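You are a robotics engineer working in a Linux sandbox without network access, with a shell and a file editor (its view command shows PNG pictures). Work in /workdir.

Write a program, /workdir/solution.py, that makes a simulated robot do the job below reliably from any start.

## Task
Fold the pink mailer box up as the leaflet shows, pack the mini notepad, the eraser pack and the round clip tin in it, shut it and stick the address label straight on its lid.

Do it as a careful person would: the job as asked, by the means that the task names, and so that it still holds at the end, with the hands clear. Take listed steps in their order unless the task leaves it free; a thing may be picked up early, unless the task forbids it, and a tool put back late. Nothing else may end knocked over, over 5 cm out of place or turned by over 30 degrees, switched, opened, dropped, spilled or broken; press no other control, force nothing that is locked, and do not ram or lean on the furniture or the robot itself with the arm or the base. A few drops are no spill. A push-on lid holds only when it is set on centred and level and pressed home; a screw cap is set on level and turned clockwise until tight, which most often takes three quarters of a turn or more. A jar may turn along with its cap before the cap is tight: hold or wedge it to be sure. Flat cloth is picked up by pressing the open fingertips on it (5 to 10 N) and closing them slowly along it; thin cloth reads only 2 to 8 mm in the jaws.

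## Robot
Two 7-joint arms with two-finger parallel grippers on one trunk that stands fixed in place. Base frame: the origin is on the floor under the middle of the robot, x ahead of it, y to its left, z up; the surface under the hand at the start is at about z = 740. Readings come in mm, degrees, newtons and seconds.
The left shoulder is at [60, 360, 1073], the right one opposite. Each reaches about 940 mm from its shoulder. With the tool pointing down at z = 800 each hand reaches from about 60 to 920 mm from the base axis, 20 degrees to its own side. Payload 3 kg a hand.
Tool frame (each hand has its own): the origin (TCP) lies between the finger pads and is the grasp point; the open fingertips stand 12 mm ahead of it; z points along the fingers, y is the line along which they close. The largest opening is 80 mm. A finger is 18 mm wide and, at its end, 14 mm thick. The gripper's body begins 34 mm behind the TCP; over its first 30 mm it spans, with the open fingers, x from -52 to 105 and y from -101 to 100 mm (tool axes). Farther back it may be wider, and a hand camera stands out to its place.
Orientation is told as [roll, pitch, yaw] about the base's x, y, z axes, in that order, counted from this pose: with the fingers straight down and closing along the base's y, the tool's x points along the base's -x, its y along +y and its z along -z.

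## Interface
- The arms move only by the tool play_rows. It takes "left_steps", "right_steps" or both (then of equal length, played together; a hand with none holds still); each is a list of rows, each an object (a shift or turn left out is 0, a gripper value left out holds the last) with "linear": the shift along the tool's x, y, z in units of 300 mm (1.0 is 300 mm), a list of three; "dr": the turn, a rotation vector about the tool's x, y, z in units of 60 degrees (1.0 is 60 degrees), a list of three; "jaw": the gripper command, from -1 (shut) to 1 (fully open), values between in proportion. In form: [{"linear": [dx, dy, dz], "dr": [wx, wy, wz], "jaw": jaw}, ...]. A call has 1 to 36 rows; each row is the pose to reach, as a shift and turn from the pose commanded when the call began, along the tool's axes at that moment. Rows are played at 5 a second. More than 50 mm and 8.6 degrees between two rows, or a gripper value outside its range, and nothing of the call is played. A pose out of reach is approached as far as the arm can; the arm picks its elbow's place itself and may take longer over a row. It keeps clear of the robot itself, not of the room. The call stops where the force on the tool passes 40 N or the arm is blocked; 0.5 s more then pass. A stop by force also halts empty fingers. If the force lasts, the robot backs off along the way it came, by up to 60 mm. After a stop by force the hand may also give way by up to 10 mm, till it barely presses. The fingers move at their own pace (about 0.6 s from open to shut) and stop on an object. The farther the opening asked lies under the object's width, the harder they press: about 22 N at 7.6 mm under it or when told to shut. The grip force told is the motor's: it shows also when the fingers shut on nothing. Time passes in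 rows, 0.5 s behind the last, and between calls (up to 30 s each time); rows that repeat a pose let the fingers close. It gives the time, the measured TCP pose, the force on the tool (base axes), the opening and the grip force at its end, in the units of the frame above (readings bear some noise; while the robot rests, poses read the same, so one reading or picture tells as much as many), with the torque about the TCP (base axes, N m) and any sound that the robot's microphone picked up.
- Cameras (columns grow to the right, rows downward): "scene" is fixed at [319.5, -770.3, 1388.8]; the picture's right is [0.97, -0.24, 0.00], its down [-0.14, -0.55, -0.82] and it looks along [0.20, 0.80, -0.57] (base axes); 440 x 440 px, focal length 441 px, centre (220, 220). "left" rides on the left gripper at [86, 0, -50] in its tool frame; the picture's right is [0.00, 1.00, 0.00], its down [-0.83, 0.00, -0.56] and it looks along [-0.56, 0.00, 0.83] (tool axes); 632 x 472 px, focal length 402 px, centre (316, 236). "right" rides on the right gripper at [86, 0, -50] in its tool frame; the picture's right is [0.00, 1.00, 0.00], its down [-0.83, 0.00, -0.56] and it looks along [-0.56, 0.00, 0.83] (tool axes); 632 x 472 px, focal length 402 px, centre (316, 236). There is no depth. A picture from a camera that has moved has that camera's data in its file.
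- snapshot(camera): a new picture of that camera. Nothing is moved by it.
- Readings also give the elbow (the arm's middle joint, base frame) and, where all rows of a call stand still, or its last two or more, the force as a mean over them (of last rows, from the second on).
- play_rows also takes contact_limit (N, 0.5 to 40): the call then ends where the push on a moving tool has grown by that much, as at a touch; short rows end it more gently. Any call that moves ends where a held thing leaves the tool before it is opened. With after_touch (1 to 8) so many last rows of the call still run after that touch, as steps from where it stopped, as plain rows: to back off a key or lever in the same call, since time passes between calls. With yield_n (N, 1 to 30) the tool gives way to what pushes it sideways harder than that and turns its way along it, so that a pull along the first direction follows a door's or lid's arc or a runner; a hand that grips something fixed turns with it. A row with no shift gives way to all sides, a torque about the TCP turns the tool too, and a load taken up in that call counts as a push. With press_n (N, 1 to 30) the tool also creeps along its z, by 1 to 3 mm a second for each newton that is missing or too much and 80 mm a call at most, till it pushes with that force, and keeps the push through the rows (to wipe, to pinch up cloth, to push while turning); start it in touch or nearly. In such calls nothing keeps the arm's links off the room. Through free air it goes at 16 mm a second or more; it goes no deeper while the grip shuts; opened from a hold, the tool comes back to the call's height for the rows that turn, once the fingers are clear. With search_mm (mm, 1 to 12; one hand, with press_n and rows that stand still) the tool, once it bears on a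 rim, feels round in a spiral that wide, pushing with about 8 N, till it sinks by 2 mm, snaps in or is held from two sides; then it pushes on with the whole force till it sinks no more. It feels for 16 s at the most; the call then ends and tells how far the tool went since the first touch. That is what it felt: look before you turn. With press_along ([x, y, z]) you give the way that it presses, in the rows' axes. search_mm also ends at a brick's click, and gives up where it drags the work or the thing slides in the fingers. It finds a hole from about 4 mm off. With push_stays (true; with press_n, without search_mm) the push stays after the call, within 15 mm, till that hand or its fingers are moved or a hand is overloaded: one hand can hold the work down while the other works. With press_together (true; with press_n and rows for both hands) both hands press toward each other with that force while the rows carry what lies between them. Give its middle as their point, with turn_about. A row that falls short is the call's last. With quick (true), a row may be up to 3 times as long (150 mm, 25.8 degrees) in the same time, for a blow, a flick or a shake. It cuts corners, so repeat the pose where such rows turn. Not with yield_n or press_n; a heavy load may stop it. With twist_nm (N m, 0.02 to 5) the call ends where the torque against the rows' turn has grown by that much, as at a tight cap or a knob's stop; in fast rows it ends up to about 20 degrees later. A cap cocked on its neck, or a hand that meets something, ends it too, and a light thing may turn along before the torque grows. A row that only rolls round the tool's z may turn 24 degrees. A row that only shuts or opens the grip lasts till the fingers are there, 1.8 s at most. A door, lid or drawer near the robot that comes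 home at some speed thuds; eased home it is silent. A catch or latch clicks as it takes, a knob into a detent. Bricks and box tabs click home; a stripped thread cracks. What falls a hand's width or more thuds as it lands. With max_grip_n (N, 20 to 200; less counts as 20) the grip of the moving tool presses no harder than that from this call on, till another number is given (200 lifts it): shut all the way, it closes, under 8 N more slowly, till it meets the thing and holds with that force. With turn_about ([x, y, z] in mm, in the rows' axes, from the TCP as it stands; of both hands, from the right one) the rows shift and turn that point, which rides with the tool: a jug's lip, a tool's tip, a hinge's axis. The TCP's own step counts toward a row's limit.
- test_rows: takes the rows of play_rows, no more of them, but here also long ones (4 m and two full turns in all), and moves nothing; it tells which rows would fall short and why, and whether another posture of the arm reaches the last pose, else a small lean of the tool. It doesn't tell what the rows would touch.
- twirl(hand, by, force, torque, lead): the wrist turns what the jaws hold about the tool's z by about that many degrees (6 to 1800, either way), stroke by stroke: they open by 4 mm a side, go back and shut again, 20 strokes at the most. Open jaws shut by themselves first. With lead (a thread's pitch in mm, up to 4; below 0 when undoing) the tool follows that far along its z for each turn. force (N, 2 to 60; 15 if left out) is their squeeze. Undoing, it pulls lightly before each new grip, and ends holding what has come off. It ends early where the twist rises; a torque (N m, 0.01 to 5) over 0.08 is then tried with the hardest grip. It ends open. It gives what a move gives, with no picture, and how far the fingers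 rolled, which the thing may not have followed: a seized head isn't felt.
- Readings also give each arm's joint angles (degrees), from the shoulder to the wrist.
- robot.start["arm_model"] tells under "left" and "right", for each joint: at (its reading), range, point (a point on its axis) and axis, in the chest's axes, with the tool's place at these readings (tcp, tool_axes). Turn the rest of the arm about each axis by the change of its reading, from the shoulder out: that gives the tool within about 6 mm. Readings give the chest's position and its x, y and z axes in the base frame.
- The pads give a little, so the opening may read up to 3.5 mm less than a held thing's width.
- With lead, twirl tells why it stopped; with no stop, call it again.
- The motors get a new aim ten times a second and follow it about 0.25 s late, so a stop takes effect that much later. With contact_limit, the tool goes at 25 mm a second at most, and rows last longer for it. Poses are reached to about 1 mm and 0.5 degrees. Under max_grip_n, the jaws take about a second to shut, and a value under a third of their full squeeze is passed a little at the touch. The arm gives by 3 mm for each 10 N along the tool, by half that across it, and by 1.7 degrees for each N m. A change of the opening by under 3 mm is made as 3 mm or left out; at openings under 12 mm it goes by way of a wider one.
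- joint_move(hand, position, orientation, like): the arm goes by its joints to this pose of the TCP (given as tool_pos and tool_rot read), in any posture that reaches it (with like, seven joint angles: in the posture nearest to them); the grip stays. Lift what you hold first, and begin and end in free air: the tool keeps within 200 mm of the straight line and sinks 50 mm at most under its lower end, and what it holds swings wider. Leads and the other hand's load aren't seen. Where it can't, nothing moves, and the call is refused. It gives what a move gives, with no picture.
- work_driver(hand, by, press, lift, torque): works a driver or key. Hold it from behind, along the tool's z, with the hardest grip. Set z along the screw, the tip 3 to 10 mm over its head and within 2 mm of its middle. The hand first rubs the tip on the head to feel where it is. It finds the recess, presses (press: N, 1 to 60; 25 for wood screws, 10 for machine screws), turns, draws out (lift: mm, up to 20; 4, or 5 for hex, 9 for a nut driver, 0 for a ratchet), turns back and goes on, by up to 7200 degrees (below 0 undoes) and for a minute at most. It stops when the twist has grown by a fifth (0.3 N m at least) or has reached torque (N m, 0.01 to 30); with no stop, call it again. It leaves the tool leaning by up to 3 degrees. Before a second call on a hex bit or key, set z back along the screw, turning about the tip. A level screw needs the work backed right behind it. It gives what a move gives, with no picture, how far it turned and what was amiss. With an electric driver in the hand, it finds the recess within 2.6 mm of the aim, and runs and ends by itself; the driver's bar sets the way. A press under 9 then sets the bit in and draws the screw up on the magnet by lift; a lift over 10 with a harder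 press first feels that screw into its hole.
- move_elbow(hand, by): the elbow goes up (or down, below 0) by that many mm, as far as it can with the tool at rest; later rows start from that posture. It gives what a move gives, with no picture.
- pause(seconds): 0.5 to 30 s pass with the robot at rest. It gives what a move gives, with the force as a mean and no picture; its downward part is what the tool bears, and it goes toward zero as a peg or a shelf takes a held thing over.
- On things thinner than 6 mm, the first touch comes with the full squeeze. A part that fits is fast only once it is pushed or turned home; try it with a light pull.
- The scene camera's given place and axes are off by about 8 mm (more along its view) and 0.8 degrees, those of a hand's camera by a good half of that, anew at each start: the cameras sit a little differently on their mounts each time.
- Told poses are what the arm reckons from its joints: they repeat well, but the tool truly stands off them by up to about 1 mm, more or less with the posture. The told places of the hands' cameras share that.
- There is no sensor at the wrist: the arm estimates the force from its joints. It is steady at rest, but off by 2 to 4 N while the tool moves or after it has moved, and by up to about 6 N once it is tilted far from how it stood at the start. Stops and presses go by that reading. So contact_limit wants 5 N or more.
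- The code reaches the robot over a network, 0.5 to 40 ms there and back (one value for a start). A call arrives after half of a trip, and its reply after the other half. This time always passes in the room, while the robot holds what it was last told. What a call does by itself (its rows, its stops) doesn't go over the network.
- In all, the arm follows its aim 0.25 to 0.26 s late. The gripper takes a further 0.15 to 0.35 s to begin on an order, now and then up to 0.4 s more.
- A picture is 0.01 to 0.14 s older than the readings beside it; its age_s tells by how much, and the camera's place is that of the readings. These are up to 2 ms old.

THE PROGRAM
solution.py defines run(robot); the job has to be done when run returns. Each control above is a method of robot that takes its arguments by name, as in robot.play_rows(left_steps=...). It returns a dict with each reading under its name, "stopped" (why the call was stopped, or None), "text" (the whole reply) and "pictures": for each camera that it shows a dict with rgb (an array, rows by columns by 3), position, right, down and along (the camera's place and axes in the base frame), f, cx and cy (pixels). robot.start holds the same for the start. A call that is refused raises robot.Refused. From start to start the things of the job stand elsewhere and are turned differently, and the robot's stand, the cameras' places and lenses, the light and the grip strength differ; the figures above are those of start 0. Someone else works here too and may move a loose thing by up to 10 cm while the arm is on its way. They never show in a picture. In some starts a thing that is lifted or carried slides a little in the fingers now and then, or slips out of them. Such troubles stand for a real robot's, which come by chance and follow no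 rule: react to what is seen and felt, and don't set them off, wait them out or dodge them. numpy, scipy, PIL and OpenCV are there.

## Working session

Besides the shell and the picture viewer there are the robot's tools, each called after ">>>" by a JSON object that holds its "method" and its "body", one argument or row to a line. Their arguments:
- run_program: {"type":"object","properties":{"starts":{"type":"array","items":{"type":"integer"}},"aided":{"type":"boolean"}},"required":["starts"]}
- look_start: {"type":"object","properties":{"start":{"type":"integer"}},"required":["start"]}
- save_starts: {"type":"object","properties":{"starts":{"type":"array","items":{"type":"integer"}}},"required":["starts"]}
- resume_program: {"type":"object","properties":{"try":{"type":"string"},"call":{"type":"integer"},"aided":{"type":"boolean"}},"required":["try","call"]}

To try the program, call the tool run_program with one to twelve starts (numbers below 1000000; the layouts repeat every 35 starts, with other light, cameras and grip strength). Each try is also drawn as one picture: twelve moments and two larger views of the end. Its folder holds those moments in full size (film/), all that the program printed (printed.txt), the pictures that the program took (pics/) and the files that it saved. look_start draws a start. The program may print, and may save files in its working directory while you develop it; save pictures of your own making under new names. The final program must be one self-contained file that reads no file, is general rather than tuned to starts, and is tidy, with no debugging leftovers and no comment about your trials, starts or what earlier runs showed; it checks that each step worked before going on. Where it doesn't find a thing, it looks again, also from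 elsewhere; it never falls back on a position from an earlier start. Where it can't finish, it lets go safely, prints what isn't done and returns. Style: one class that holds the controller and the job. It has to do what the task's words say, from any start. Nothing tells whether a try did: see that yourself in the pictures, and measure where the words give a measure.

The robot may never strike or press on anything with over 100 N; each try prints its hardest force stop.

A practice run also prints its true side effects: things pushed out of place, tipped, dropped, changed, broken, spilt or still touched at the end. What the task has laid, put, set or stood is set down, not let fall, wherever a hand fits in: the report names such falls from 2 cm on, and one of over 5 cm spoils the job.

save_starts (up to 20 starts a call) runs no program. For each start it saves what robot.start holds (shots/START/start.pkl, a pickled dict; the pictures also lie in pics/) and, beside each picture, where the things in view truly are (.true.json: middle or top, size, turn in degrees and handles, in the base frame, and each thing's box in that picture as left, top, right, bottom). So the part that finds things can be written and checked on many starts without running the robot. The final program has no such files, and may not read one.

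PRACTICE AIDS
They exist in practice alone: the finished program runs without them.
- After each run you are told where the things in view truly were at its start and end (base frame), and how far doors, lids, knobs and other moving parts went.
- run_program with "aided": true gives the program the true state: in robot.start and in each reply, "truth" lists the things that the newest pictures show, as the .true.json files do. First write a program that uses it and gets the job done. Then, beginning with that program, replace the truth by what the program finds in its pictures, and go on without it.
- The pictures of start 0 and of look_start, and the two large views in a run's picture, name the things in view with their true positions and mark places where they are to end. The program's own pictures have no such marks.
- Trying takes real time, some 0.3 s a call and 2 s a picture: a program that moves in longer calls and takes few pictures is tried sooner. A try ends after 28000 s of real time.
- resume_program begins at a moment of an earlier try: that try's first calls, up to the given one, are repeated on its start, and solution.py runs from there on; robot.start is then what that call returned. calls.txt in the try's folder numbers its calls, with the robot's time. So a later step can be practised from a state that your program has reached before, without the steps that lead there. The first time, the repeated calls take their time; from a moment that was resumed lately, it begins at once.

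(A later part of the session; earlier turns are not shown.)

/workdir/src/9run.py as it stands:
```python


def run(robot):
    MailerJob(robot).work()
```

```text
truly, at the start (base frame, mm): pink mailer box middle [492.0, -93.0, 741.0], turned -99.0 degrees; mini notepad middle [414.0, 180.0, 748.0], turned 5.0 degrees; pink mailer box inside top [496.0, -93.0, 743.0], turned -99.0 degrees; eraser pack middle [631.0, 190.0, 748.0], turned 38.0 degrees; round clip tin middle [460.0, 284.0, 748.0], turned -24.0 degrees; address label middle [546.0, -434.0, 815.0], turned -86.0 degrees; label feeder middle [589.0, -431.0, 777.0], turned -86.0 degrees; pink mailer box right lid wing middle [652.0, -228.0, 741.0], turned to 0.0 degrees (shut 90.0, open 0.0); pink mailer box right back ear middle [562.0, -221.0, 741.0], turned to 0.0 degrees (shut 90.0, open 0.0); pink mailer box right wall top middle [465.0, -256.0, 741.0], turned to 0.0 degrees (shut 90.0, open 0.0); pink mailer box right inner wall middle [459.0, -293.0, 741.0], turned to 0.0 degrees (shut 90.0, open 0.0); pink mailer box right outer wall middle [471.0, -219.0, 741.0], turned to -0.0 degrees (shut 90.0, open 0.0); pink mailer box lid middle [670.0, -122.0, 741.0], turned to -0.0 degrees (shut 90.0, open 0.0); pink mailer box back wall middle [582.0, -107.0, 741.0], turned to -0.0 degrees (shut 90.0, open 0.0); pink mailer box left inner wall middle [524.0, 108.0, 741.0], turned to 0.0 degrees (shut 90.0, open 0.0); pink mailer box tuck flap middle [754.0, -135.0, 741.0], turned to -0.0 degrees (shut 90.0, open 0.0)
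truly, at the end (base frame, mm): address label middle [535.0, -115.0, 810.0], turned -91.0 degrees; pink mailer box right wall top middle [534.0, -186.0, 811.0], turned to 87.6 degrees (shut 90.0, open 0.0); pink mailer box left wall top middle [539.0, -6.0, 811.0], turned to 85.7 degrees (shut 90.0, open 0.0); pink mailer box right lid wing middle [536.0, -172.0, 783.0], turned to 103.0 degrees (shut 90.0, open 0.0); pink mailer box right outer wall middle [534.0, -189.0, 776.0], turned to 89.6 degrees (shut 90.0, open 0.0); pink mailer box right inner wall middle [534.0, -182.0, 777.0], turned to 91.8 degrees (shut 90.0, open 0.0); pink mailer box lid middle [537.0, -96.0, 808.0], turned to 91.5 degrees (shut 90.0, open 0.0); pink mailer box left outer wall middle [539.0, -2.0, 776.0], turned to 89.6 degrees (shut 90.0, open 0.0); pink mailer box left lid wing middle [541.0, -17.0, 783.0], turned to 97.8 degrees (shut 90.0, open 0.0); pink mailer box left inner wall middle [539.0, -9.0, 777.0], turned to 93.7 degrees (shut 90.0, open 0.0); pink mailer box front wall middle [480.0, -94.0, 776.0], turned to 89.4 degrees (shut 90.0, open 0.0); pink mailer box tuck flap middle [483.0, -94.0, 775.0], turned to 88.1 degrees (shut 90.0, open 0.0); pink mailer box back wall middle [593.0, -98.0, 776.0], turned to 90.9 degrees (shut 90.0, open 0.0); label feeder middle [588.0, -430.0, 777.0], turned -86.0 degrees
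truly, parts that move: pink mailer box right lid wing turns from 90 (shut) to 0 (open) degrees: 0 at the start, 0 to 172 on the way, 103 at the end; pink mailer box right back ear turns from 90 (shut) to 0 (open) degrees: 0 at the start, -42.7 to 153.1 on the way, 89.5 at the end; pink mailer box right wall top turns from 90 (shut) to 0 (open) degrees: 0 at the start, 0 to 89.7 on the way, 87.6 at the end; pink mailer box right inner wall turns from 90 (shut) to 0 (open) degrees: 0 at the start, 0 to 140.9 on the way, 91.8 at the end; pink mailer box right outer wall turns from 90 (shut) to 0 (open) degrees: -0 at the start, -0 to 90.4 on the way, 89.6 at the end; pink mailer box lid turns from 90 (shut) to 0 (open) degrees: -0 at the start, -3.6 to 91.5 on the way, 91.5 at the end; pink mailer box back wall turns from 90 (shut) to 0 (open) degrees: -0 at the start, -0 to 153 on the way, 90.9 at the end; pink mailer box left inner wall turns from 90 (shut) to 0 (open) degrees: 0 at the start, -0.2 to 140.7 on the way, 93.7 at the end
17 survey [492 -94 -9.2] [0 344 -90 -298] [546 -435 4.3]
  ! fold_lid_flaps 1423 row 8 (right hand): the held thing left the tool
end t=1112 step 18

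start 70: the program ran to its end; ended at 1046 s after 495 calls; force stops 0; side effects: none; picture: runs/100_start70/film.png
truly, at the start (base frame, mm): pink mailer box middle [461.0, -8.0, 741.0], turned -100.0 degrees; mini notepad middle [459.0, 330.0, 748.0], turned -101.0 degrees; pink mailer box inside top [464.0, -9.0, 743.0], turned -100.0 degrees; eraser pack middle [623.0, 186.0, 748.0], turned -102.0 degrees; round clip tin middle [407.0, 236.0, 748.0], turned 23.0 degrees; address label middle [624.0, -355.0, 815.0], turned -104.0 degrees; pink mailer box right lid wing middle [619.0, -146.0, 741.0], turned to 0.0 degrees (shut 90.0, open 0.0); pink mailer box right back ear middle [528.0, -137.0, 741.0], turned to 0.0 degrees (shut 90.0, open 0.0); label feeder middle [666.0, -365.0, 777.0], turned -104.0 degrees; pink mailer box left inner wall middle [497.0, 192.0, 741.0], turned to 0.0 degrees (shut 90.0, open 0.0); pink mailer box lid middle [638.0, -40.0, 741.0], turned to -0.0 degrees (shut 90.0, open 0.0); pink mailer box left wall top middle [490.0, 155.0, 741.0], turned to 0.0 degrees (shut 90.0, open 0.0); pink mailer box tuck flap middle [722.0, -56.0, 741.0], turned to -0.0 degrees (shut 90.0, open 0.0); pink mailer box left outer wall middle [484.0, 118.0, 741.0], turned to -0.0 degrees (shut 90.0, open 0.0); pink mailer box right wall top middle [431.0, -171.0, 741.0], turned to 0.0 degrees (shut 90.0, open 0.0); pink mailer box back wall middle [550.0, -24.0, 741.0], turned to -0.0 degrees (shut 90.0, open 0.0)
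truly, at the end (base frame, mm): address label middle [483.0, -59.0, 810.0], turned -73.0 degrees; pink mailer box right wall top middle [502.0, -128.0, 811.0], turned to 88.1 degrees (shut 90.0, open 0.0); pink mailer box left wall top middle [453.0, 46.0, 810.0], turned to 91.2 degrees (shut 90.0, open 0.0); pink mailer box right outer wall middle [502.0, -131.0, 776.0], turned to 89.6 degrees (shut 90.0, open 0.0); pink mailer box right lid wing middle [499.0, -114.0, 783.0], turned to 103.0 degrees (shut 90.0, open 0.0); pink mailer box left lid wing middle [458.0, 35.0, 783.0], turned to 97.9 degrees (shut 90.0, open 0.0); pink mailer box left outer wall middle [452.0, 49.0, 776.0], turned to 89.6 degrees (shut 90.0, open 0.0); pink mailer box right inner wall middle [501.0, -124.0, 777.0], turned to 91.3 degrees (shut 90.0, open 0.0); pink mailer box left inner wall middle [454.0, 42.0, 776.0], turned to 88.2 degrees (shut 90.0, open 0.0); pink mailer box lid middle [478.0, -41.0, 808.0], turned to 91.5 degrees (shut 90.0, open 0.0); pink mailer box front wall middle [423.0, -56.0, 776.0], turned to 89.4 degrees (shut 90.0, open 0.0); pink mailer box tuck flap middle [426.0, -55.0, 775.0], turned to 88.1 degrees (shut 90.0, open 0.0); pink mailer box back wall middle [531.0, -26.0, 776.0], turned to 90.9 degrees (shut 90.0, open 0.0); label feeder middle [666.0, -365.0, 777.0], turned -104.0 degrees; purple drawer frame middle [445.0, -540.0, 763.0], turned -90.0 degrees; yellow drawer frame middle [570.0, -540.0, 763.0], turned -90.0 degrees
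truly, parts that move: pink mailer box right lid wing turns from 90 (shut) to 0 (open) degrees: 0 at the start, 0 to 172 on the way, 103 at the end; pink mailer box right back ear turns from 90 (shut) to 0 (open) degrees: 0 at the start, -43.5 to 152.4 on the way, 89.5 at the end; pink mailer box left inner wall turns from 90 (shut) to 0 (open) degrees: 0 at the start, -0.2 to 141.1 on the way, 88.2 at the end; pink mailer box lid turns from 90 (shut) to 0 (open) degrees: -0 at the start, -1.7 to 91.5 on the way, 91.5 at the end; pink mailer box left wall top turns from 90 (shut) to 0 (open) degrees: 0 at the start, -0.5 to 94.1 on the way, 91.2 at the end; pink mailer box tuck flap turns from 90 (shut) to 0 (open) degrees: -0 at the start, -0 to 114.5 on the way, 88.1 at the end; pink mailer box left outer wall turns from 90 (shut) to 0 (open) degrees: -0 at the start, -0.3 to 90.5 on the way, 89.6 at the end; pink mailer box right wall top turns from 90 (shut) to 0 (open) degrees: 0 at the start, 0 to 90 on the way, 88.1 at the end
16 survey [462 -7.9 -10.4] [-0.5 347 -90 -406] [625 -355 -14.4]
  ! fold_lid_flaps 1424 row 8 (right hand): the held thing left the tool
end t=1046 step 18

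start 95: the program ran to its end; ended at 1118 s after 536 calls; force stops 0; side effects: none; picture: runs/100_start95/film.png
truly, at the start (base frame, mm): pink mailer box middle [585.0, -23.0, 741.0], turned -62.0 degrees; mini notepad middle [358.0, 103.0, 748.0], turned -159.0 degrees; pink mailer box inside top [588.0, -21.0, 743.0], turned -62.0 degrees; eraser pack middle [609.0, 233.0, 748.0], turned -92.0 degrees; round clip tin middle [496.0, 294.0, 748.0], turned 164.0 degrees; address label middle [868.0, -317.0, 815.0], turned -74.0 degrees; pink mailer box right front ear middle [560.0, -166.0, 741.0], turned to -0.0 degrees (shut 90.0, open 0.0); pink mailer box front wall middle [505.0, -65.0, 741.0], turned to 0.0 degrees (shut 90.0, open 0.0); pink mailer box right outer wall middle [645.0, -135.0, 741.0], turned to -0.0 degrees (shut 90.0, open 0.0); pink mailer box right wall top middle [663.0, -169.0, 741.0], turned to 0.0 degrees (shut 90.0, open 0.0); pink mailer box left inner wall middle [489.0, 156.0, 741.0], turned to 0.0 degrees (shut 90.0, open 0.0); pink mailer box right inner wall middle [681.0, -201.0, 741.0], turned to 0.0 degrees (shut 90.0, open 0.0); pink mailer box left wall top middle [506.0, 124.0, 741.0], turned to 0.0 degrees (shut 90.0, open 0.0); pink mailer box left back ear middle [609.0, 121.0, 741.0], turned to 0.0 degrees (shut 90.0, open 0.0); pink mailer box left lid wing middle [693.0, 157.0, 741.0], turned to 0.0 degrees (shut 90.0, open 0.0); pink mailer box left outer wall middle [524.0, 90.0, 741.0], turned to -0.0 degrees (shut 90.0, open 0.0)
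truly, at the end (base frame, mm): address label middle [570.0, -80.0, 810.0], turned -78.0 degrees; pink mailer box right wall top middle [584.0, -151.0, 811.0], turned to 87.5 degrees (shut 90.0, open 0.0); pink mailer box left wall top middle [547.0, 25.0, 811.0], turned to 86.9 degrees (shut 90.0, open 0.0); pink mailer box right outer wall middle [585.0, -154.0, 776.0], turned to 89.6 degrees (shut 90.0, open 0.0); pink mailer box right lid wing middle [583.0, -137.0, 783.0], turned to 103.0 degrees (shut 90.0, open 0.0); pink mailer box left lid wing middle [551.0, 14.0, 783.0], turned to 97.7 degrees (shut 90.0, open 0.0); pink mailer box left outer wall middle [546.0, 29.0, 776.0], turned to 89.6 degrees (shut 90.0, open 0.0); pink mailer box right inner wall middle [583.0, -147.0, 777.0], turned to 91.9 degrees (shut 90.0, open 0.0); pink mailer box left inner wall middle [548.0, 22.0, 777.0], turned to 92.5 degrees (shut 90.0, open 0.0); pink mailer box lid middle [566.0, -63.0, 808.0], turned to 91.5 degrees (shut 90.0, open 0.0); pink mailer box front wall middle [510.0, -75.0, 776.0], turned to 89.4 degrees (shut 90.0, open 0.0); pink mailer box tuck flap middle [513.0, -74.0, 775.0], turned to 88.1 degrees (shut 90.0, open 0.0); pink mailer box back wall middle [620.0, -51.0, 776.0], turned to 90.9 degrees (shut 90.0, open 0.0); label feeder middle [910.0, -305.0, 777.0], turned -74.0 degrees
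truly, parts that move: pink mailer box right front ear turns from 90 (shut) to 0 (open) degrees: -0 at the start, -41.8 to 155.4 on the way, 90 at the end; pink mailer box front wall turns from 90 (shut) to 0 (open) degrees: 0 at the start, 0 to 152.7 on the way, 89.4 at the end; pink mailer box right outer wall turns from 90 (shut) to 0 (open) degrees: -0 at the start, -0.1 to 90.4 on the way, 89.6 at the end; pink mailer box right wall top turns from 90 (shut) to 0 (open) degrees: 0 at the start, 0 to 89.5 on the way, 87.5 at the end; pink mailer box left inner wall turns from 90 (shut) to 0 (open) degrees: 0 at the start, -0.2 to 140.1 on the way, 92.5 at the end; pink mailer box right inner wall turns from 90 (shut) to 0 (open) degrees: 0 at the start, 0 to 140.4 on the way, 91.9 at the end; pink mailer box left wall top turns from 90 (shut) to 0 (open) degrees: 0 at the start, -0.5 to 89.4 on the way, 86.9 at the end; pink mailer box left back ear turns from 90 (shut) to 0 (open) degrees: 0 at the start, -46.8 to 150.8 on the way, 89.5 at the end
16 survey [585 -22 28] [45 239 -45 98] [870 -317 15.2]
  ! fold_lid_flaps 1423 row 6 (right hand): the held thing left the tool
end t=1118 step 18

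start 75: the program ran to its end; ended at 1448 s after 690 calls; force stops 0; side effects: none; picture: runs/100_start75/film.png
truly, at the start (base frame, mm): pink mailer box middle [676.0, -78.0, 741.0], turned 67.0 degrees; mini notepad middle [508.0, 202.0, 748.0], turned -170.0 degrees; pink mailer box inside top [672.0, -77.0, 743.0], turned 67.0 degrees; eraser pack middle [639.0, 188.0, 748.0], turned -141.0 degrees; round clip tin middle [583.0, 298.0, 748.0], turned 24.0 degrees; address label middle [580.0, -451.0, 815.0], turned -72.0 degrees; pink mailer box left inner wall middle [596.0, -265.0, 741.0], turned to 0.0 degrees (shut 90.0, open 0.0); pink mailer box left wall top middle [611.0, -231.0, 741.0], turned to 0.0 degrees (shut 90.0, open 0.0); pink mailer box left outer wall middle [626.0, -196.0, 741.0], turned to -0.0 degrees (shut 90.0, open 0.0); pink mailer box left back ear middle [548.0, -149.0, 741.0], turned to 0.0 degrees (shut 90.0, open 0.0); pink mailer box left front ear middle [713.0, -219.0, 741.0], turned to -0.0 degrees (shut 90.0, open 0.0); label feeder middle [621.0, -437.0, 777.0], turned -72.0 degrees; pink mailer box left lid wing middle [468.0, -106.0, 741.0], turned to 0.0 degrees (shut 90.0, open 0.0); pink mailer box back wall middle [592.0, -42.0, 741.0], turned to -0.0 degrees (shut 90.0, open 0.0); pink mailer box front wall middle [759.0, -114.0, 741.0], turned to 0.0 degrees (shut 90.0, open 0.0); pink mailer box right lid wing middle [552.0, 92.0, 741.0], turned to 0.0 degrees (shut 90.0, open 0.0)
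truly, at the end (base frame, mm): address label middle [544.0, -139.0, 810.0], turned -76.0 degrees; pink mailer box right wall top middle [555.0, -208.0, 811.0], turned to 88.2 degrees (shut 90.0, open 0.0); pink mailer box right lid wing middle [553.0, -194.0, 783.0], turned to 103.1 degrees (shut 90.0, open 0.0); pink mailer box right outer wall middle [556.0, -211.0, 776.0], turned to 89.6 degrees (shut 90.0, open 0.0); pink mailer box lid middle [534.0, -120.0, 808.0], turned to 91.5 degrees (shut 90.0, open 0.0); pink mailer box right inner wall middle [554.0, -204.0, 777.0], turned to 91.2 degrees (shut 90.0, open 0.0); pink mailer box left wall top middle [512.0, -32.0, 810.0], turned to 91.8 degrees (shut 90.0, open 0.0); pink mailer box front wall middle [478.0, -134.0, 776.0], turned to 89.4 degrees (shut 90.0, open 0.0); pink mailer box tuck flap middle [481.0, -133.0, 775.0], turned to 88.1 degrees (shut 90.0, open 0.0); pink mailer box back wall middle [588.0, -107.0, 776.0], turned to 90.9 degrees (shut 90.0, open 0.0); pink mailer box left outer wall middle [512.0, -29.0, 776.0], turned to 89.6 degrees (shut 90.0, open 0.0); pink mailer box left lid wing middle [517.0, -44.0, 783.0], turned to 98.4 degrees (shut 90.0, open 0.0); pink mailer box left inner wall middle [513.0, -36.0, 776.0], turned to 87.6 degrees (shut 90.0, open 0.0); label feeder middle [621.0, -437.0, 777.0], turned -72.0 degrees; purple drawer frame middle [495.0, -590.0, 763.0], turned -90.0 degrees; yellow drawer frame middle [620.0, -590.0, 763.0], turned -90.0 degrees
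truly, parts that move: pink mailer box left inner wall turns from 90 (shut) to 0 (open) degrees: 0 at the start, -0.2 to 140.2 on the way, 87.6 at the end; pink mailer box left wall top turns from 90 (shut) to 0 (open) degrees: 0 at the start, -0.6 to 94.1 on the way, 91.8 at the end; pink mailer box left outer wall turns from 90 (shut) to 0 (open) degrees: -0 at the start, -0.1 to 90.5 on the way, 89.6 at the end; pink mailer box left back ear turns from 90 (shut) to 0 (open) degrees: 0 at the start, -45.9 to 153.1 on the way, 89.5 at the end; pink mailer box left front ear turns from 90 (shut) to 0 (open) degrees: -0 at the start, -45 to 150.2 on the way, 89.5 at the end; pink mailer box left lid wing turns from 90 (shut) to 0 (open) degrees: 0 at the start, -0.4 to 171.7 on the way, 98.4 at the end; pink mailer box back wall turns from 90 (shut) to 0 (open) degrees: -0 at the start, -0 to 153 on the way, 90.9 at the end; pink mailer box front wall turns from 90 (shut) to 0 (open) degrees: 0 at the start, 0 to 152.8 on the way, 89.4 at the end
17 survey [677 -79 157] [0.5 395 -90 -346] [582 -452 18.4]
  ! raise_lid 1172 right hand out of reach, approached as far as the arm can: row 24 (row 24: the arm would meet the other arm; short by 3.0 mm and 0.0 degrees)
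  ! raise_lid 1172 right hand out of reach, approached as far as the arm can: row 1 (row 1: the arm would meet the other arm; short by 12.0 mm and 0.0 degrees)
raise the lid: a pose is out of reach
  ! back_off 1610 left hand out of reach, approached as far as the arm can: row 1 (row 1: the arm would meet the other arm; short by 39.0 mm and 0.0 degrees)
  step 3 raise the lid tries 2
  ! fold_side_wall 1340 row 4 (right hand): the held thing left the tool
  ! fold_side_wall 1340 row 5 (left hand): the held thing left the tool
  ! fold_lid_flaps 1423 row 4 (right hand): the held thing left the tool
end t=1448 step 18
```

```bash
cd /workdir; wc -l src/*.py; ls runs | tail -30; grep -n "def " src/3plan.py src/4job.py src/5work.py src/9run.py
```

```text
  234 src/0head.py
  184 src/1motion.py
  298 src/2vision.py
  262 src/3plan.py
  530 src/4job.py
  168 src/5work.py
    4 src/9run.py
 1680 total
094_start2
095_start2
096_start36
096_start41
096_start42
096_start43
096_start45
096_start46
096_start49
096_start50
096_start51
096_start59
097_start42
097_start43
097_start52
097_start54
097_start56
097_start57
097_start58
097_start61
097_start62
097_start63
100_start58
100_start65
100_start66
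100_start68
100_start69
100_start70
100_start75
100_start95
src/3plan.py:4:    def crowding(self, poses, areas, gap):
src/3plan.py:11:    def reach(side, points):
src/3plan.py:15:    def arm_gap(left, right):
src/3plan.py:24:    def box_gap(self, points):
src/3plan.py:29:    def hand_gap(self, frames):
src/3plan.py:34:    def can_take(self, name):
src/3plan.py:37:    def in_the_way(self, poses, areas):
src/3plan.py:42:    def stage_cost(self, stage, poses):
src/3plan.py:47:        def reach(side, *point):
src/3plan.py:77:    def corner_cost(self, poses, corner):
src/3plan.py:86:    def travel_cost(self, stage, poses):
src/3plan.py:95:    def plan_route(self, stages):
src/3plan.py:130:    def blocks(self, route, points):
src/3plan.py:136:    def free_spot(self, name, route):
src/3plan.py:152:    def go_to_stage(self, stage):
src/3plan.py:174:    def slide(self, holds, way):
src/3plan.py:181:    def plan_cage(self, way):
src/3plan.py:183:        def merit(cost):
src/3plan.py:210:    def slide_blank(self, way):
src/3plan.py:214:        def corners(gap, heights):
src/3plan.py:221:        def visit(gap, heights, **options):
src/3plan.py:224:        def skimming(side, pose):
src/3plan.py:245:    def slide_box(self, way):
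src/3plan.py:250:        def wall(height, opening):
src/4job.py:4:    def beside(self, name):
src/4job.py:9:    def locate(self, name):
src/4job.py:21:    def plan_grasp(self, name, turned, offset, lean):
src/4job.py:37:    def pick_up(self, name, turned=0, offset=0, lean=0):
src/4job.py:39:        def reach_to(*heights, **options):
src/4job.py:58:    def carry(self, name, *poses, **options):
src/4job.py:68:    def approach(self, name):
src/4job.py:75:    def level(self, points):
src/4job.py:79:    def round_the_box(self, start, end):
src/4job.py:86:    def set_aside(self, name, spot):
src/4job.py:99:    def pack(self, name):
src/4job.py:119:    def fold_front_wall(self):
src/4job.py:121:        def fork(angle, lean, radius, gap, rise=0.0, out=0.0):
src/4job.py:152:    def touch_table(self, side, pose):
src/4job.py:162:    def press_edge(self, side, pose, direction):
src/4job.py:174:    def raise_lid(self):
src/4job.py:176:        def push(x, z, twist, roll=0, across=0.0, **options):
src/4job.py:199:    def fold_back_wall(self):
src/4job.py:201:        def behind(angle, radius, lean):
src/4job.py:224:    def hold_left_wall(self):
src/4job.py:230:    def crease_front_wall(self):
src/4job.py:232:        def before(angle):
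src/4job.py:247:    def hold_for(self, side):
src/4job.py:260:    def hold_ridge(self, side):
src/4job.py:265:    def ear_pose(end, angle, sag):
src/4job.py:278:    def fold_ear(self, side, end):
src/4job.py:282:        def ear(angle, *shift):
src/4job.py:295:    def lid_end(self):
src/4job.py:299:    def straighten_walls(self, side):
src/4job.py:310:    def on_flap(wall, bend, length, roll=0, shift=(0, 0)):
src/4job.py:316:    def lift_flap(self, side, start):
src/4job.py:334:    def fold_side_wall(self, side):
src/4job.py:377:    def latch(self, side):
src/4job.py:393:    def press_ridge_home(self, side):
src/4job.py:403:    def sideways(x, y, z, opening=80):
src/4job.py:408:    def upright(x, z, opening=80, y=10):
src/4job.py:412:    def pinch_wing(self, side):
src/4job.py:422:    def release_wing(self, side):
src/4job.py:426:    def press_ridge(self, side):
src/4job.py:430:    def fold_lid_flaps(self):
src/4job.py:451:    def shut_lid(self):
src/4job.py:453:        def hand(x, z, opening=80, y=-30):
src/4job.py:456:        def cage(lid):
src/4job.py:476:    def locate_label(self, cramped):
src/4job.py:485:    def stick_label(self):
src/4job.py:487:        def pinch(x, y, z, tilt=45):
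src/4job.py:522:    def pat_label(self):
src/5work.py:4:    def survey(self):
src/5work.py:27:    def fit(self, views, moved=None):
src/5work.py:52:    def measure(self, expected=None):
src/5work.py:69:    def track_things(self):
src/5work.py:78:    def is_packed(self, name):
src/5work.py:83:    def is_labelled(self):
src/5work.py:88:    def back_off(self):
src/5work.py:108:    def recover(self, creases):
src/5work.py:118:    def achieve(self, what, action, done, stage=None, creases=()):
src/5work.py:136:    def steps(self):
src/5work.py:138:        def bending(what, action, stage, least, *creases):
src/5work.py:161:    def work(self):
src/9run.py:3:def run(robot):
```

```bash
cd /workdir; cat src/3plan.py
```

```text
    # ------------------------------------------------------------------ finding room on the table

    def crowding(self, poses, areas, gap):
        """By how much the tall things on the table come nearer than gap to areas of the box frame."""
        corners = np.array([rectangle(*area) for area in areas])
        points = np.concatenate([*corners, corners.mean(1), *(along_outline(area, 40.0)[0] for area in corners)])
        return lack(self.room(swept(poses, points)).min(-1), gap)

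    @staticmethod
    def reach(side, points):
        return np.linalg.norm(points - SHOULDER * (1, side), axis=-1)

    @staticmethod
    def arm_gap(left, right):
        """How far, seen from above, the nearer of two hands at these points is from the other arm."""
        gaps = []
        for side, own, other in ((LEFT, left, right), (RIGHT, right, left)):
            arm, offset = own - SHOULDER * (1, side), other - SHOULDER * (1, side)
            across = arm[..., 1] * offset[..., 0] - arm[..., 0] * offset[..., 1]
            gaps.append(side * across / np.linalg.norm(arm, axis=-1))
        return np.maximum(*gaps)

    def box_gap(self, points):
        """How far points lie from where the box stands up, allowing for a sagging lid."""
        areas = [area for name, parts in RAISED.items() if self.folds[name] > 45 for area in parts]
        return distance_to(areas or [(1e4,) * 4], within(self.box, points))

    def hand_gap(self, frames):
        """How far from the box a hand stays that reaches down to the table in each of these frames."""
        outline = np.concatenate([along_outline(rectangle(*area), 15.0)[0] for area in HAND_AREAS])
        return self.box_gap(swept(frames, outline)).min(-1)

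    def can_take(self, name):
        return self.hand_gap(self.plan_grasp(name, 0, 0, 0)[0]) > 3

    def in_the_way(self, poses, areas):
        """How many things would have to be moved; one that lies too close to the box for that counts for many."""
        return sum((distance_to(areas, within(poses, thing[:2])) < 50) * (1 if self.can_take(name) else 15)
                   for name, thing in self.things.items())

    def stage_cost(self, stage, poses):
        """How badly each of these poses of the box suits a stage of the work."""
        needs = STAGES[stage]
        x, y, heading = poses[..., 0], poses[..., 1], wrap(poses[..., 2])

        def reach(side, *point):
            return self.reach(side, swept(poses, [point]))[..., 0]

        cost = 0.15 * np.hypot(x - 500, y) + abs(heading)
        cost += 30 * self.crowding(poses, needs["card"] + needs["hands"], 12)
        cost += 10 * lack(self.inland(swept(poses, needs["rests"])).min(-1), 15)
        cost += 60 * self.in_the_way(poses, needs["card"] + needs["fingers"])
        for pose in self.awkward.get(stage, []):
            cost += 20 * lack(np.linalg.norm(wrap(poses - pose) * (2, 1, 3), axis=-1), 35)
        if stage == "front wall":
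            overhang = -self.inland(swept(poses, [(-125.7, -30), (-125.7, 30)]))
            cost += (2 * abs(overhang - 38) + 20 * lack(12, abs(overhang - 38))).max(-1)
            cost += 20 * lack(15, abs(wrap(heading - self.edges[0][0]))) + 30 * lack(x, 390) + 3 * lack(580, x)
            return cost + 5 * (lack(abs(y - 4.5 * heading) + 0.45 * (x - 400), 45) + lack(120, abs(y - 3.5 * heading)))
        if stage == "back wall":
            cost += 10 * lack(795, reach(RIGHT, 324, -10))
            cost += 10 * lack(self.arm_gap(*np.moveaxis(swept(poses, [(-15, 30), (315, -10)]), -2, 0)), 145)
        if stage == "front crease":
            cost += 5 * lack(x, 490)
        if stage == "closing":
            cost += 10 * lack(distance_to(needs["card"], within(poses, place(self.label, (-125, 0)))), 130)
            cost += 10 * lack(595, x)
        for side, name in HAND.items():
            cost += 3 * lack(reach(side, -100, 130 * side), 345 if stage == "back wall" else 385)
            if stage == name + " side":
                behind = max(175, self.lid_end()[0] + 45 if self.folds["back"] > 45 else 0)
                cost += 5 * lack(x - 2.7 * side * heading, 535)
                cost += 20 * (lack(810, reach(side, behind, 50 * side)) + lack(772, reach(side, 215, 195 * side)))
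        return cost + 10 * lack(15, abs(heading))

    def corner_cost(self, poses, corner):
        """How awkward it is to have the left hand in this corner of the blank and the right one opposite."""
        left, right = np.moveaxis(swept(poses, [corner, np.negative(corner)]), -2, 0)
        cost = 1.5 * lack(self.arm_gap(left, right), 205)
        for side, point in ((LEFT, left), (RIGHT, right)):
            reach = self.reach(side, point)
            cost += 0.2 * lack(780, reach) + 2 * lack(812, reach) + lack(reach, 322) + lack(self.room(point), 85)
        return cost

    def travel_cost(self, stage, poses):
        """What a millimetre of the way to a stage costs at each of these poses."""
        card = STAGES[stage]["card"]
        cost = self.crowding(poses, card, 15) + 2 * self.in_the_way(poses, card)
        cost += lack(self.inland(swept(poses, [(40, 0)]))[..., 0], 50)
        if stage == "front wall":
            cost += np.min([self.corner_cost(poses, (x, y)) for x in (-70, 70) for y in (-155, 155)], 0)
        return 0.15 * (1 + cost)

    def plan_route(self, stages):
        """For each of these stages the poses along which the box is slid to its place for that stage."""
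        axes = [value + step * np.arange(min((low - value) // step, 0), max((high - value) // step, 0) + 1)
                for value, low, high, step in ((self.box[0], 370, 720, 10), (self.box[1], -220, 200, 12))]
        axes.append(self.box[2] + (np.arange(0, 360, 5) if abs(self.box[2]) > 50 else np.arange(-50, 51, 5)))
        poses = np.stack(np.meshgrid(*axes, indexing="ij"), -1)
        numbers = np.arange(poses[..., 0].size).reshape(poses.shape[:3])
        poses = poses.reshape(-1, 3)
        starts = np.tile(numbers.ravel(), 13)
        ends = np.concatenate([np.roll(numbers, np.subtract(shift, 1), (0, 1, 2)).ravel()
                               for shift in list(np.ndindex(3, 3, 3))[:13]])
        gaps = poses[ends] - poses[starts]
        lengths = np.linalg.norm(np.c_[gaps[:, :2], 3 * wrap(gaps[:, 2])], axis=1)
        starts, ends, lengths = starts[lengths < 25], ends[lengths < 25], lengths[lengths < 25]

        source = len(poses)
        total = np.where(np.linalg.norm(poses - self.box, axis=1) < 1e-6, 1.0, 1e9)
        trace = []
        for stage in stages:
            travel = self.travel_cost(stage, poses)
            graph = sparse.csr_matrix((np.r_[lengths * (travel[starts] + travel[ends]) / 2, total],
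                                       (np.r_[starts, np.full(source, source)], np.r_[ends, np.arange(source)])),
                                      shape=(source + 1, source + 1))
            moved, before = dijkstra(graph, directed=False, indices=source, return_predecessors=True)
            trace.append((before, moved[:-1] + 70 < total))
            total = np.minimum(total, moved[:-1] + 70) + self.stage_cost(stage, poses)
        route, way = {}, [total.argmin()]
        for stage, (before, moves) in zip(stages[::-1], trace[::-1]):
            way = way[:1]
            while moves[way[-1]] and before[way[0]] != source:
                way.insert(0, before[way[0]])
            route[stage] = poses[way]
            route[stage][:, 2] = np.unwrap(wrap(poses[way, 2]), period=360)
        return route

    def blocks(self, route, points):
        """Whether things at these points would be in the way on a route."""
        return np.any([(distance_to(STAGES[stage]["card"], within(way, points[..., None, :])).min(-1) < 50)
                       | (distance_to(STAGES[stage]["fingers"] or FLAT, within(way[-1], points)) < 50)
                       for stage, way in route.items()], 0)

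    def free_spot(self, name, route):
        """A place near a thing where it is out of the way and can be picked up again."""
        spots = np.mgrid[300:860:10, -100:500:10].reshape(2, -1).T.astype(float)
        cost = 0.1 * np.linalg.norm(spots - self.things[name][:2], axis=1) + lack(spots[:, 1], 200)
        inland, room, reach = self.inland(spots), self.room(spots), self.reach(LEFT, spots)
        cost += 5 * (lack(inland, 50) + lack(room, 120) + lack(750, reach))
        cost += 300 * (lack(inland, 38) + lack(room, 100) + lack(775, reach) + lack(reach, 335))
        cost += 300 * lack(self.box_gap(spots), 120)
        for other, thing in self.things.items():
            gap = np.linalg.norm(spots - thing[:2], axis=1)
            cost += (5 * lack(gap, 110) + 300 * lack(gap, 85)) * (other != name)
        for shift in rectangle(-12, 12, -12, 12):
            for later, (stage, way) in enumerate(reversed(route.items())):
                cost += (100.0 if later else 1000.0) * self.blocks({stage: way}, spots + shift)
        return spots[cost.argmin()]

    def go_to_stage(self, stage):
        """Sets aside what is in the way and slides the box to where this stage can be done."""
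        for _ in range(12):
            self.track_things()
            route = self.plan_route(list(STAGES)[list(STAGES).index(stage):])
            way = route[stage]
            for name in [name for name, thing in self.things.items() if self.blocks({stage: way}, thing[:2])]:
                if self.can_take(name):
                    self.set_aside(name, self.free_spot(name, route))
            if len(way) == 1:
                return
            self.let_go()
            self.elbows_up()
            if self.folds["front"] < 45:
                self.slide_blank(way)
            else:
                self.slide_box(way)
            self.measure()
            if np.linalg.norm(wrap(self.box - way[-1]) * (1, 0.5, 1.5)) < 7:
                return
        raise Stuck("the box does not come to its place")

    def slide(self, holds, way):
        """Moves the hands, which keep their poses in the box frame, so that the box follows a way."""
        way = np.linspace(way[:-1], way[1:], 2, endpoint=False, axis=1).reshape(-1, 3).tolist() + [way[-1]]
        way = ndimage.uniform_filter1d(np.pad(way, ((2, 2), (0, 0)), "edge"), 5, axis=0)
        self.follow({side: [self.in_base(side, pose, frame) for frame in way] for side, pose in holds.items()}, hold=1)
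        self.box = way[-1]

    def plan_cage(self, way):
        """The corner of the blank for the left hand, each hand's attitude, and how much of the way that allows."""
        def merit(cost):
            count = np.argmax(np.r_[cost, np.inf] > max(10, cost[:2].max() + 3))
            return cost[:count].max() + 10 * lack(10, cost[:count].max()) - 3 * count, count

        choices = []
        for x, y in rectangle(-1, 1, -1, 1):
            cost, yaws = self.corner_cost(way, (70 * x, 155 * y)) + 5 * (x * y * (way[-1, 2] - way[0, 2]) < -10), {}
            for side in HAND:
                options = []
                for yaw in range(-360, 361, 45):
                    hands = np.c_[swept(way, [(72 * x * side, 160 * y * side)])[:, 0], way[:, 2] + side * yaw]
                    own = side * hands[:, 2]
                    extra = self.crowding(hands, HAND_AREAS, 20) \
                        + lack(own, -160) + lack(80, own) + 0.01 * abs(own + 30) \
                        + 20 * self.failed_cages.count((x, y, side, yaw))
                    options.append((merit(extra)[0] + yaw % 90 / 2, yaw, extra))
                _, yaws[side], extra = min(options, key=lambda option: option[0])
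                cost = cost + extra
            choices.append((merit(cost), x, y, yaws))
        (_, count), x, y, yaws = min(choices, key=lambda choice: choice[0])
        hands = {}
        for side in HAND:
            arms = within(way[:count], SHOULDER * (1, side)) * (1, side) - (72 * x * side, 160 * y)
            arm = max(arms, key=np.linalg.norm)
            hands[side] = yaws[side], *(arm * lack(775 / np.linalg.norm(arm), 1) / 4)
        return x, y, hands, count

    def slide_blank(self, way):
        """Cages the flat blank with the fingers in two opposite corners, and slides it as far as they can."""
        x, y, hands, count = self.plan_cage(way)

        def corners(gap, heights):
            poses = {}
            for (side, hand), height in zip(hands.items(), np.broadcast_to(heights, 2)):
                size = abs(rz(hand[0])[:2, :2]) @ (9, 16) + gap
                poses[side] = np.array((x * side * (58 + size[0]), y * (143.2 + size[1]), height, *hand))
            return poses

        def visit(gap, heights, **options):
            self.move({side: [pose] for side, pose in corners(gap, heights).items()}, jaw=4, **options)

        def skimming(side, pose):
            over_table = self.inland(self.in_base(side, pose, self.box)[:2]) > 25
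            return self.touch_table(side, pose) + 1.0 if over_table else 1.6

        self.box = way[0]
        self.failed_cages += [(x, y, side, hand[0]) for side, hand in hands.items()]
        visit(5, 140, hold=1)
        self.fit([self.snap(side) for side in HAND])
        if np.linalg.norm((self.box - way[0]) * (1, 1, 3)) < 12:
            visit(5, 12, step=30)
            for leg in np.array_split(way[1:count], (count + 4) // 6):
                heights = [skimming(side, pose) for side, pose in corners(4, 0).items()]
                visit(4, heights)
                visit(0.5, heights, step=2)
                self.slide(corners(0.5, heights), np.r_[[self.box], leg])
                visit(4, heights, step=2)
            visit(4, 12, step=6)
            visit(4, 140)
        self.failed_cages.clear()
        self.box[2] = wrap(self.box[2])

    def slide_box(self, way):
        """Takes the box by its upright front wall and slides it."""
        side = LEFT if way[:, 1].mean() < 0 else RIGHT
        angle = self.folds["front"] + 2

        def wall(height, opening):
            x, z = (-56.5, 1.5) + height * unit(180 - angle)
            return x, 35, z, -90, angle - 90, 0, opening

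        self.park(-side)
        self.go(side, (-110, 130, 190, -90, angle - 90, 0, 44), wall(110, 44))
        self.go(side, wall(46, 44), step=20)
        self.go(side, wall(46, 0), hold=5)
        if self.sense(side, "width") > 0.8:
            self.slide({side: wall(46, 0)}, way)
        self.go(side, wall(46, 16), hold=4)
        self.go(side, wall(80, 16), step=12)
        self.go(side, wall(110, 44), (-110, 130, 190, -90, angle - 90, 0, 44))
```

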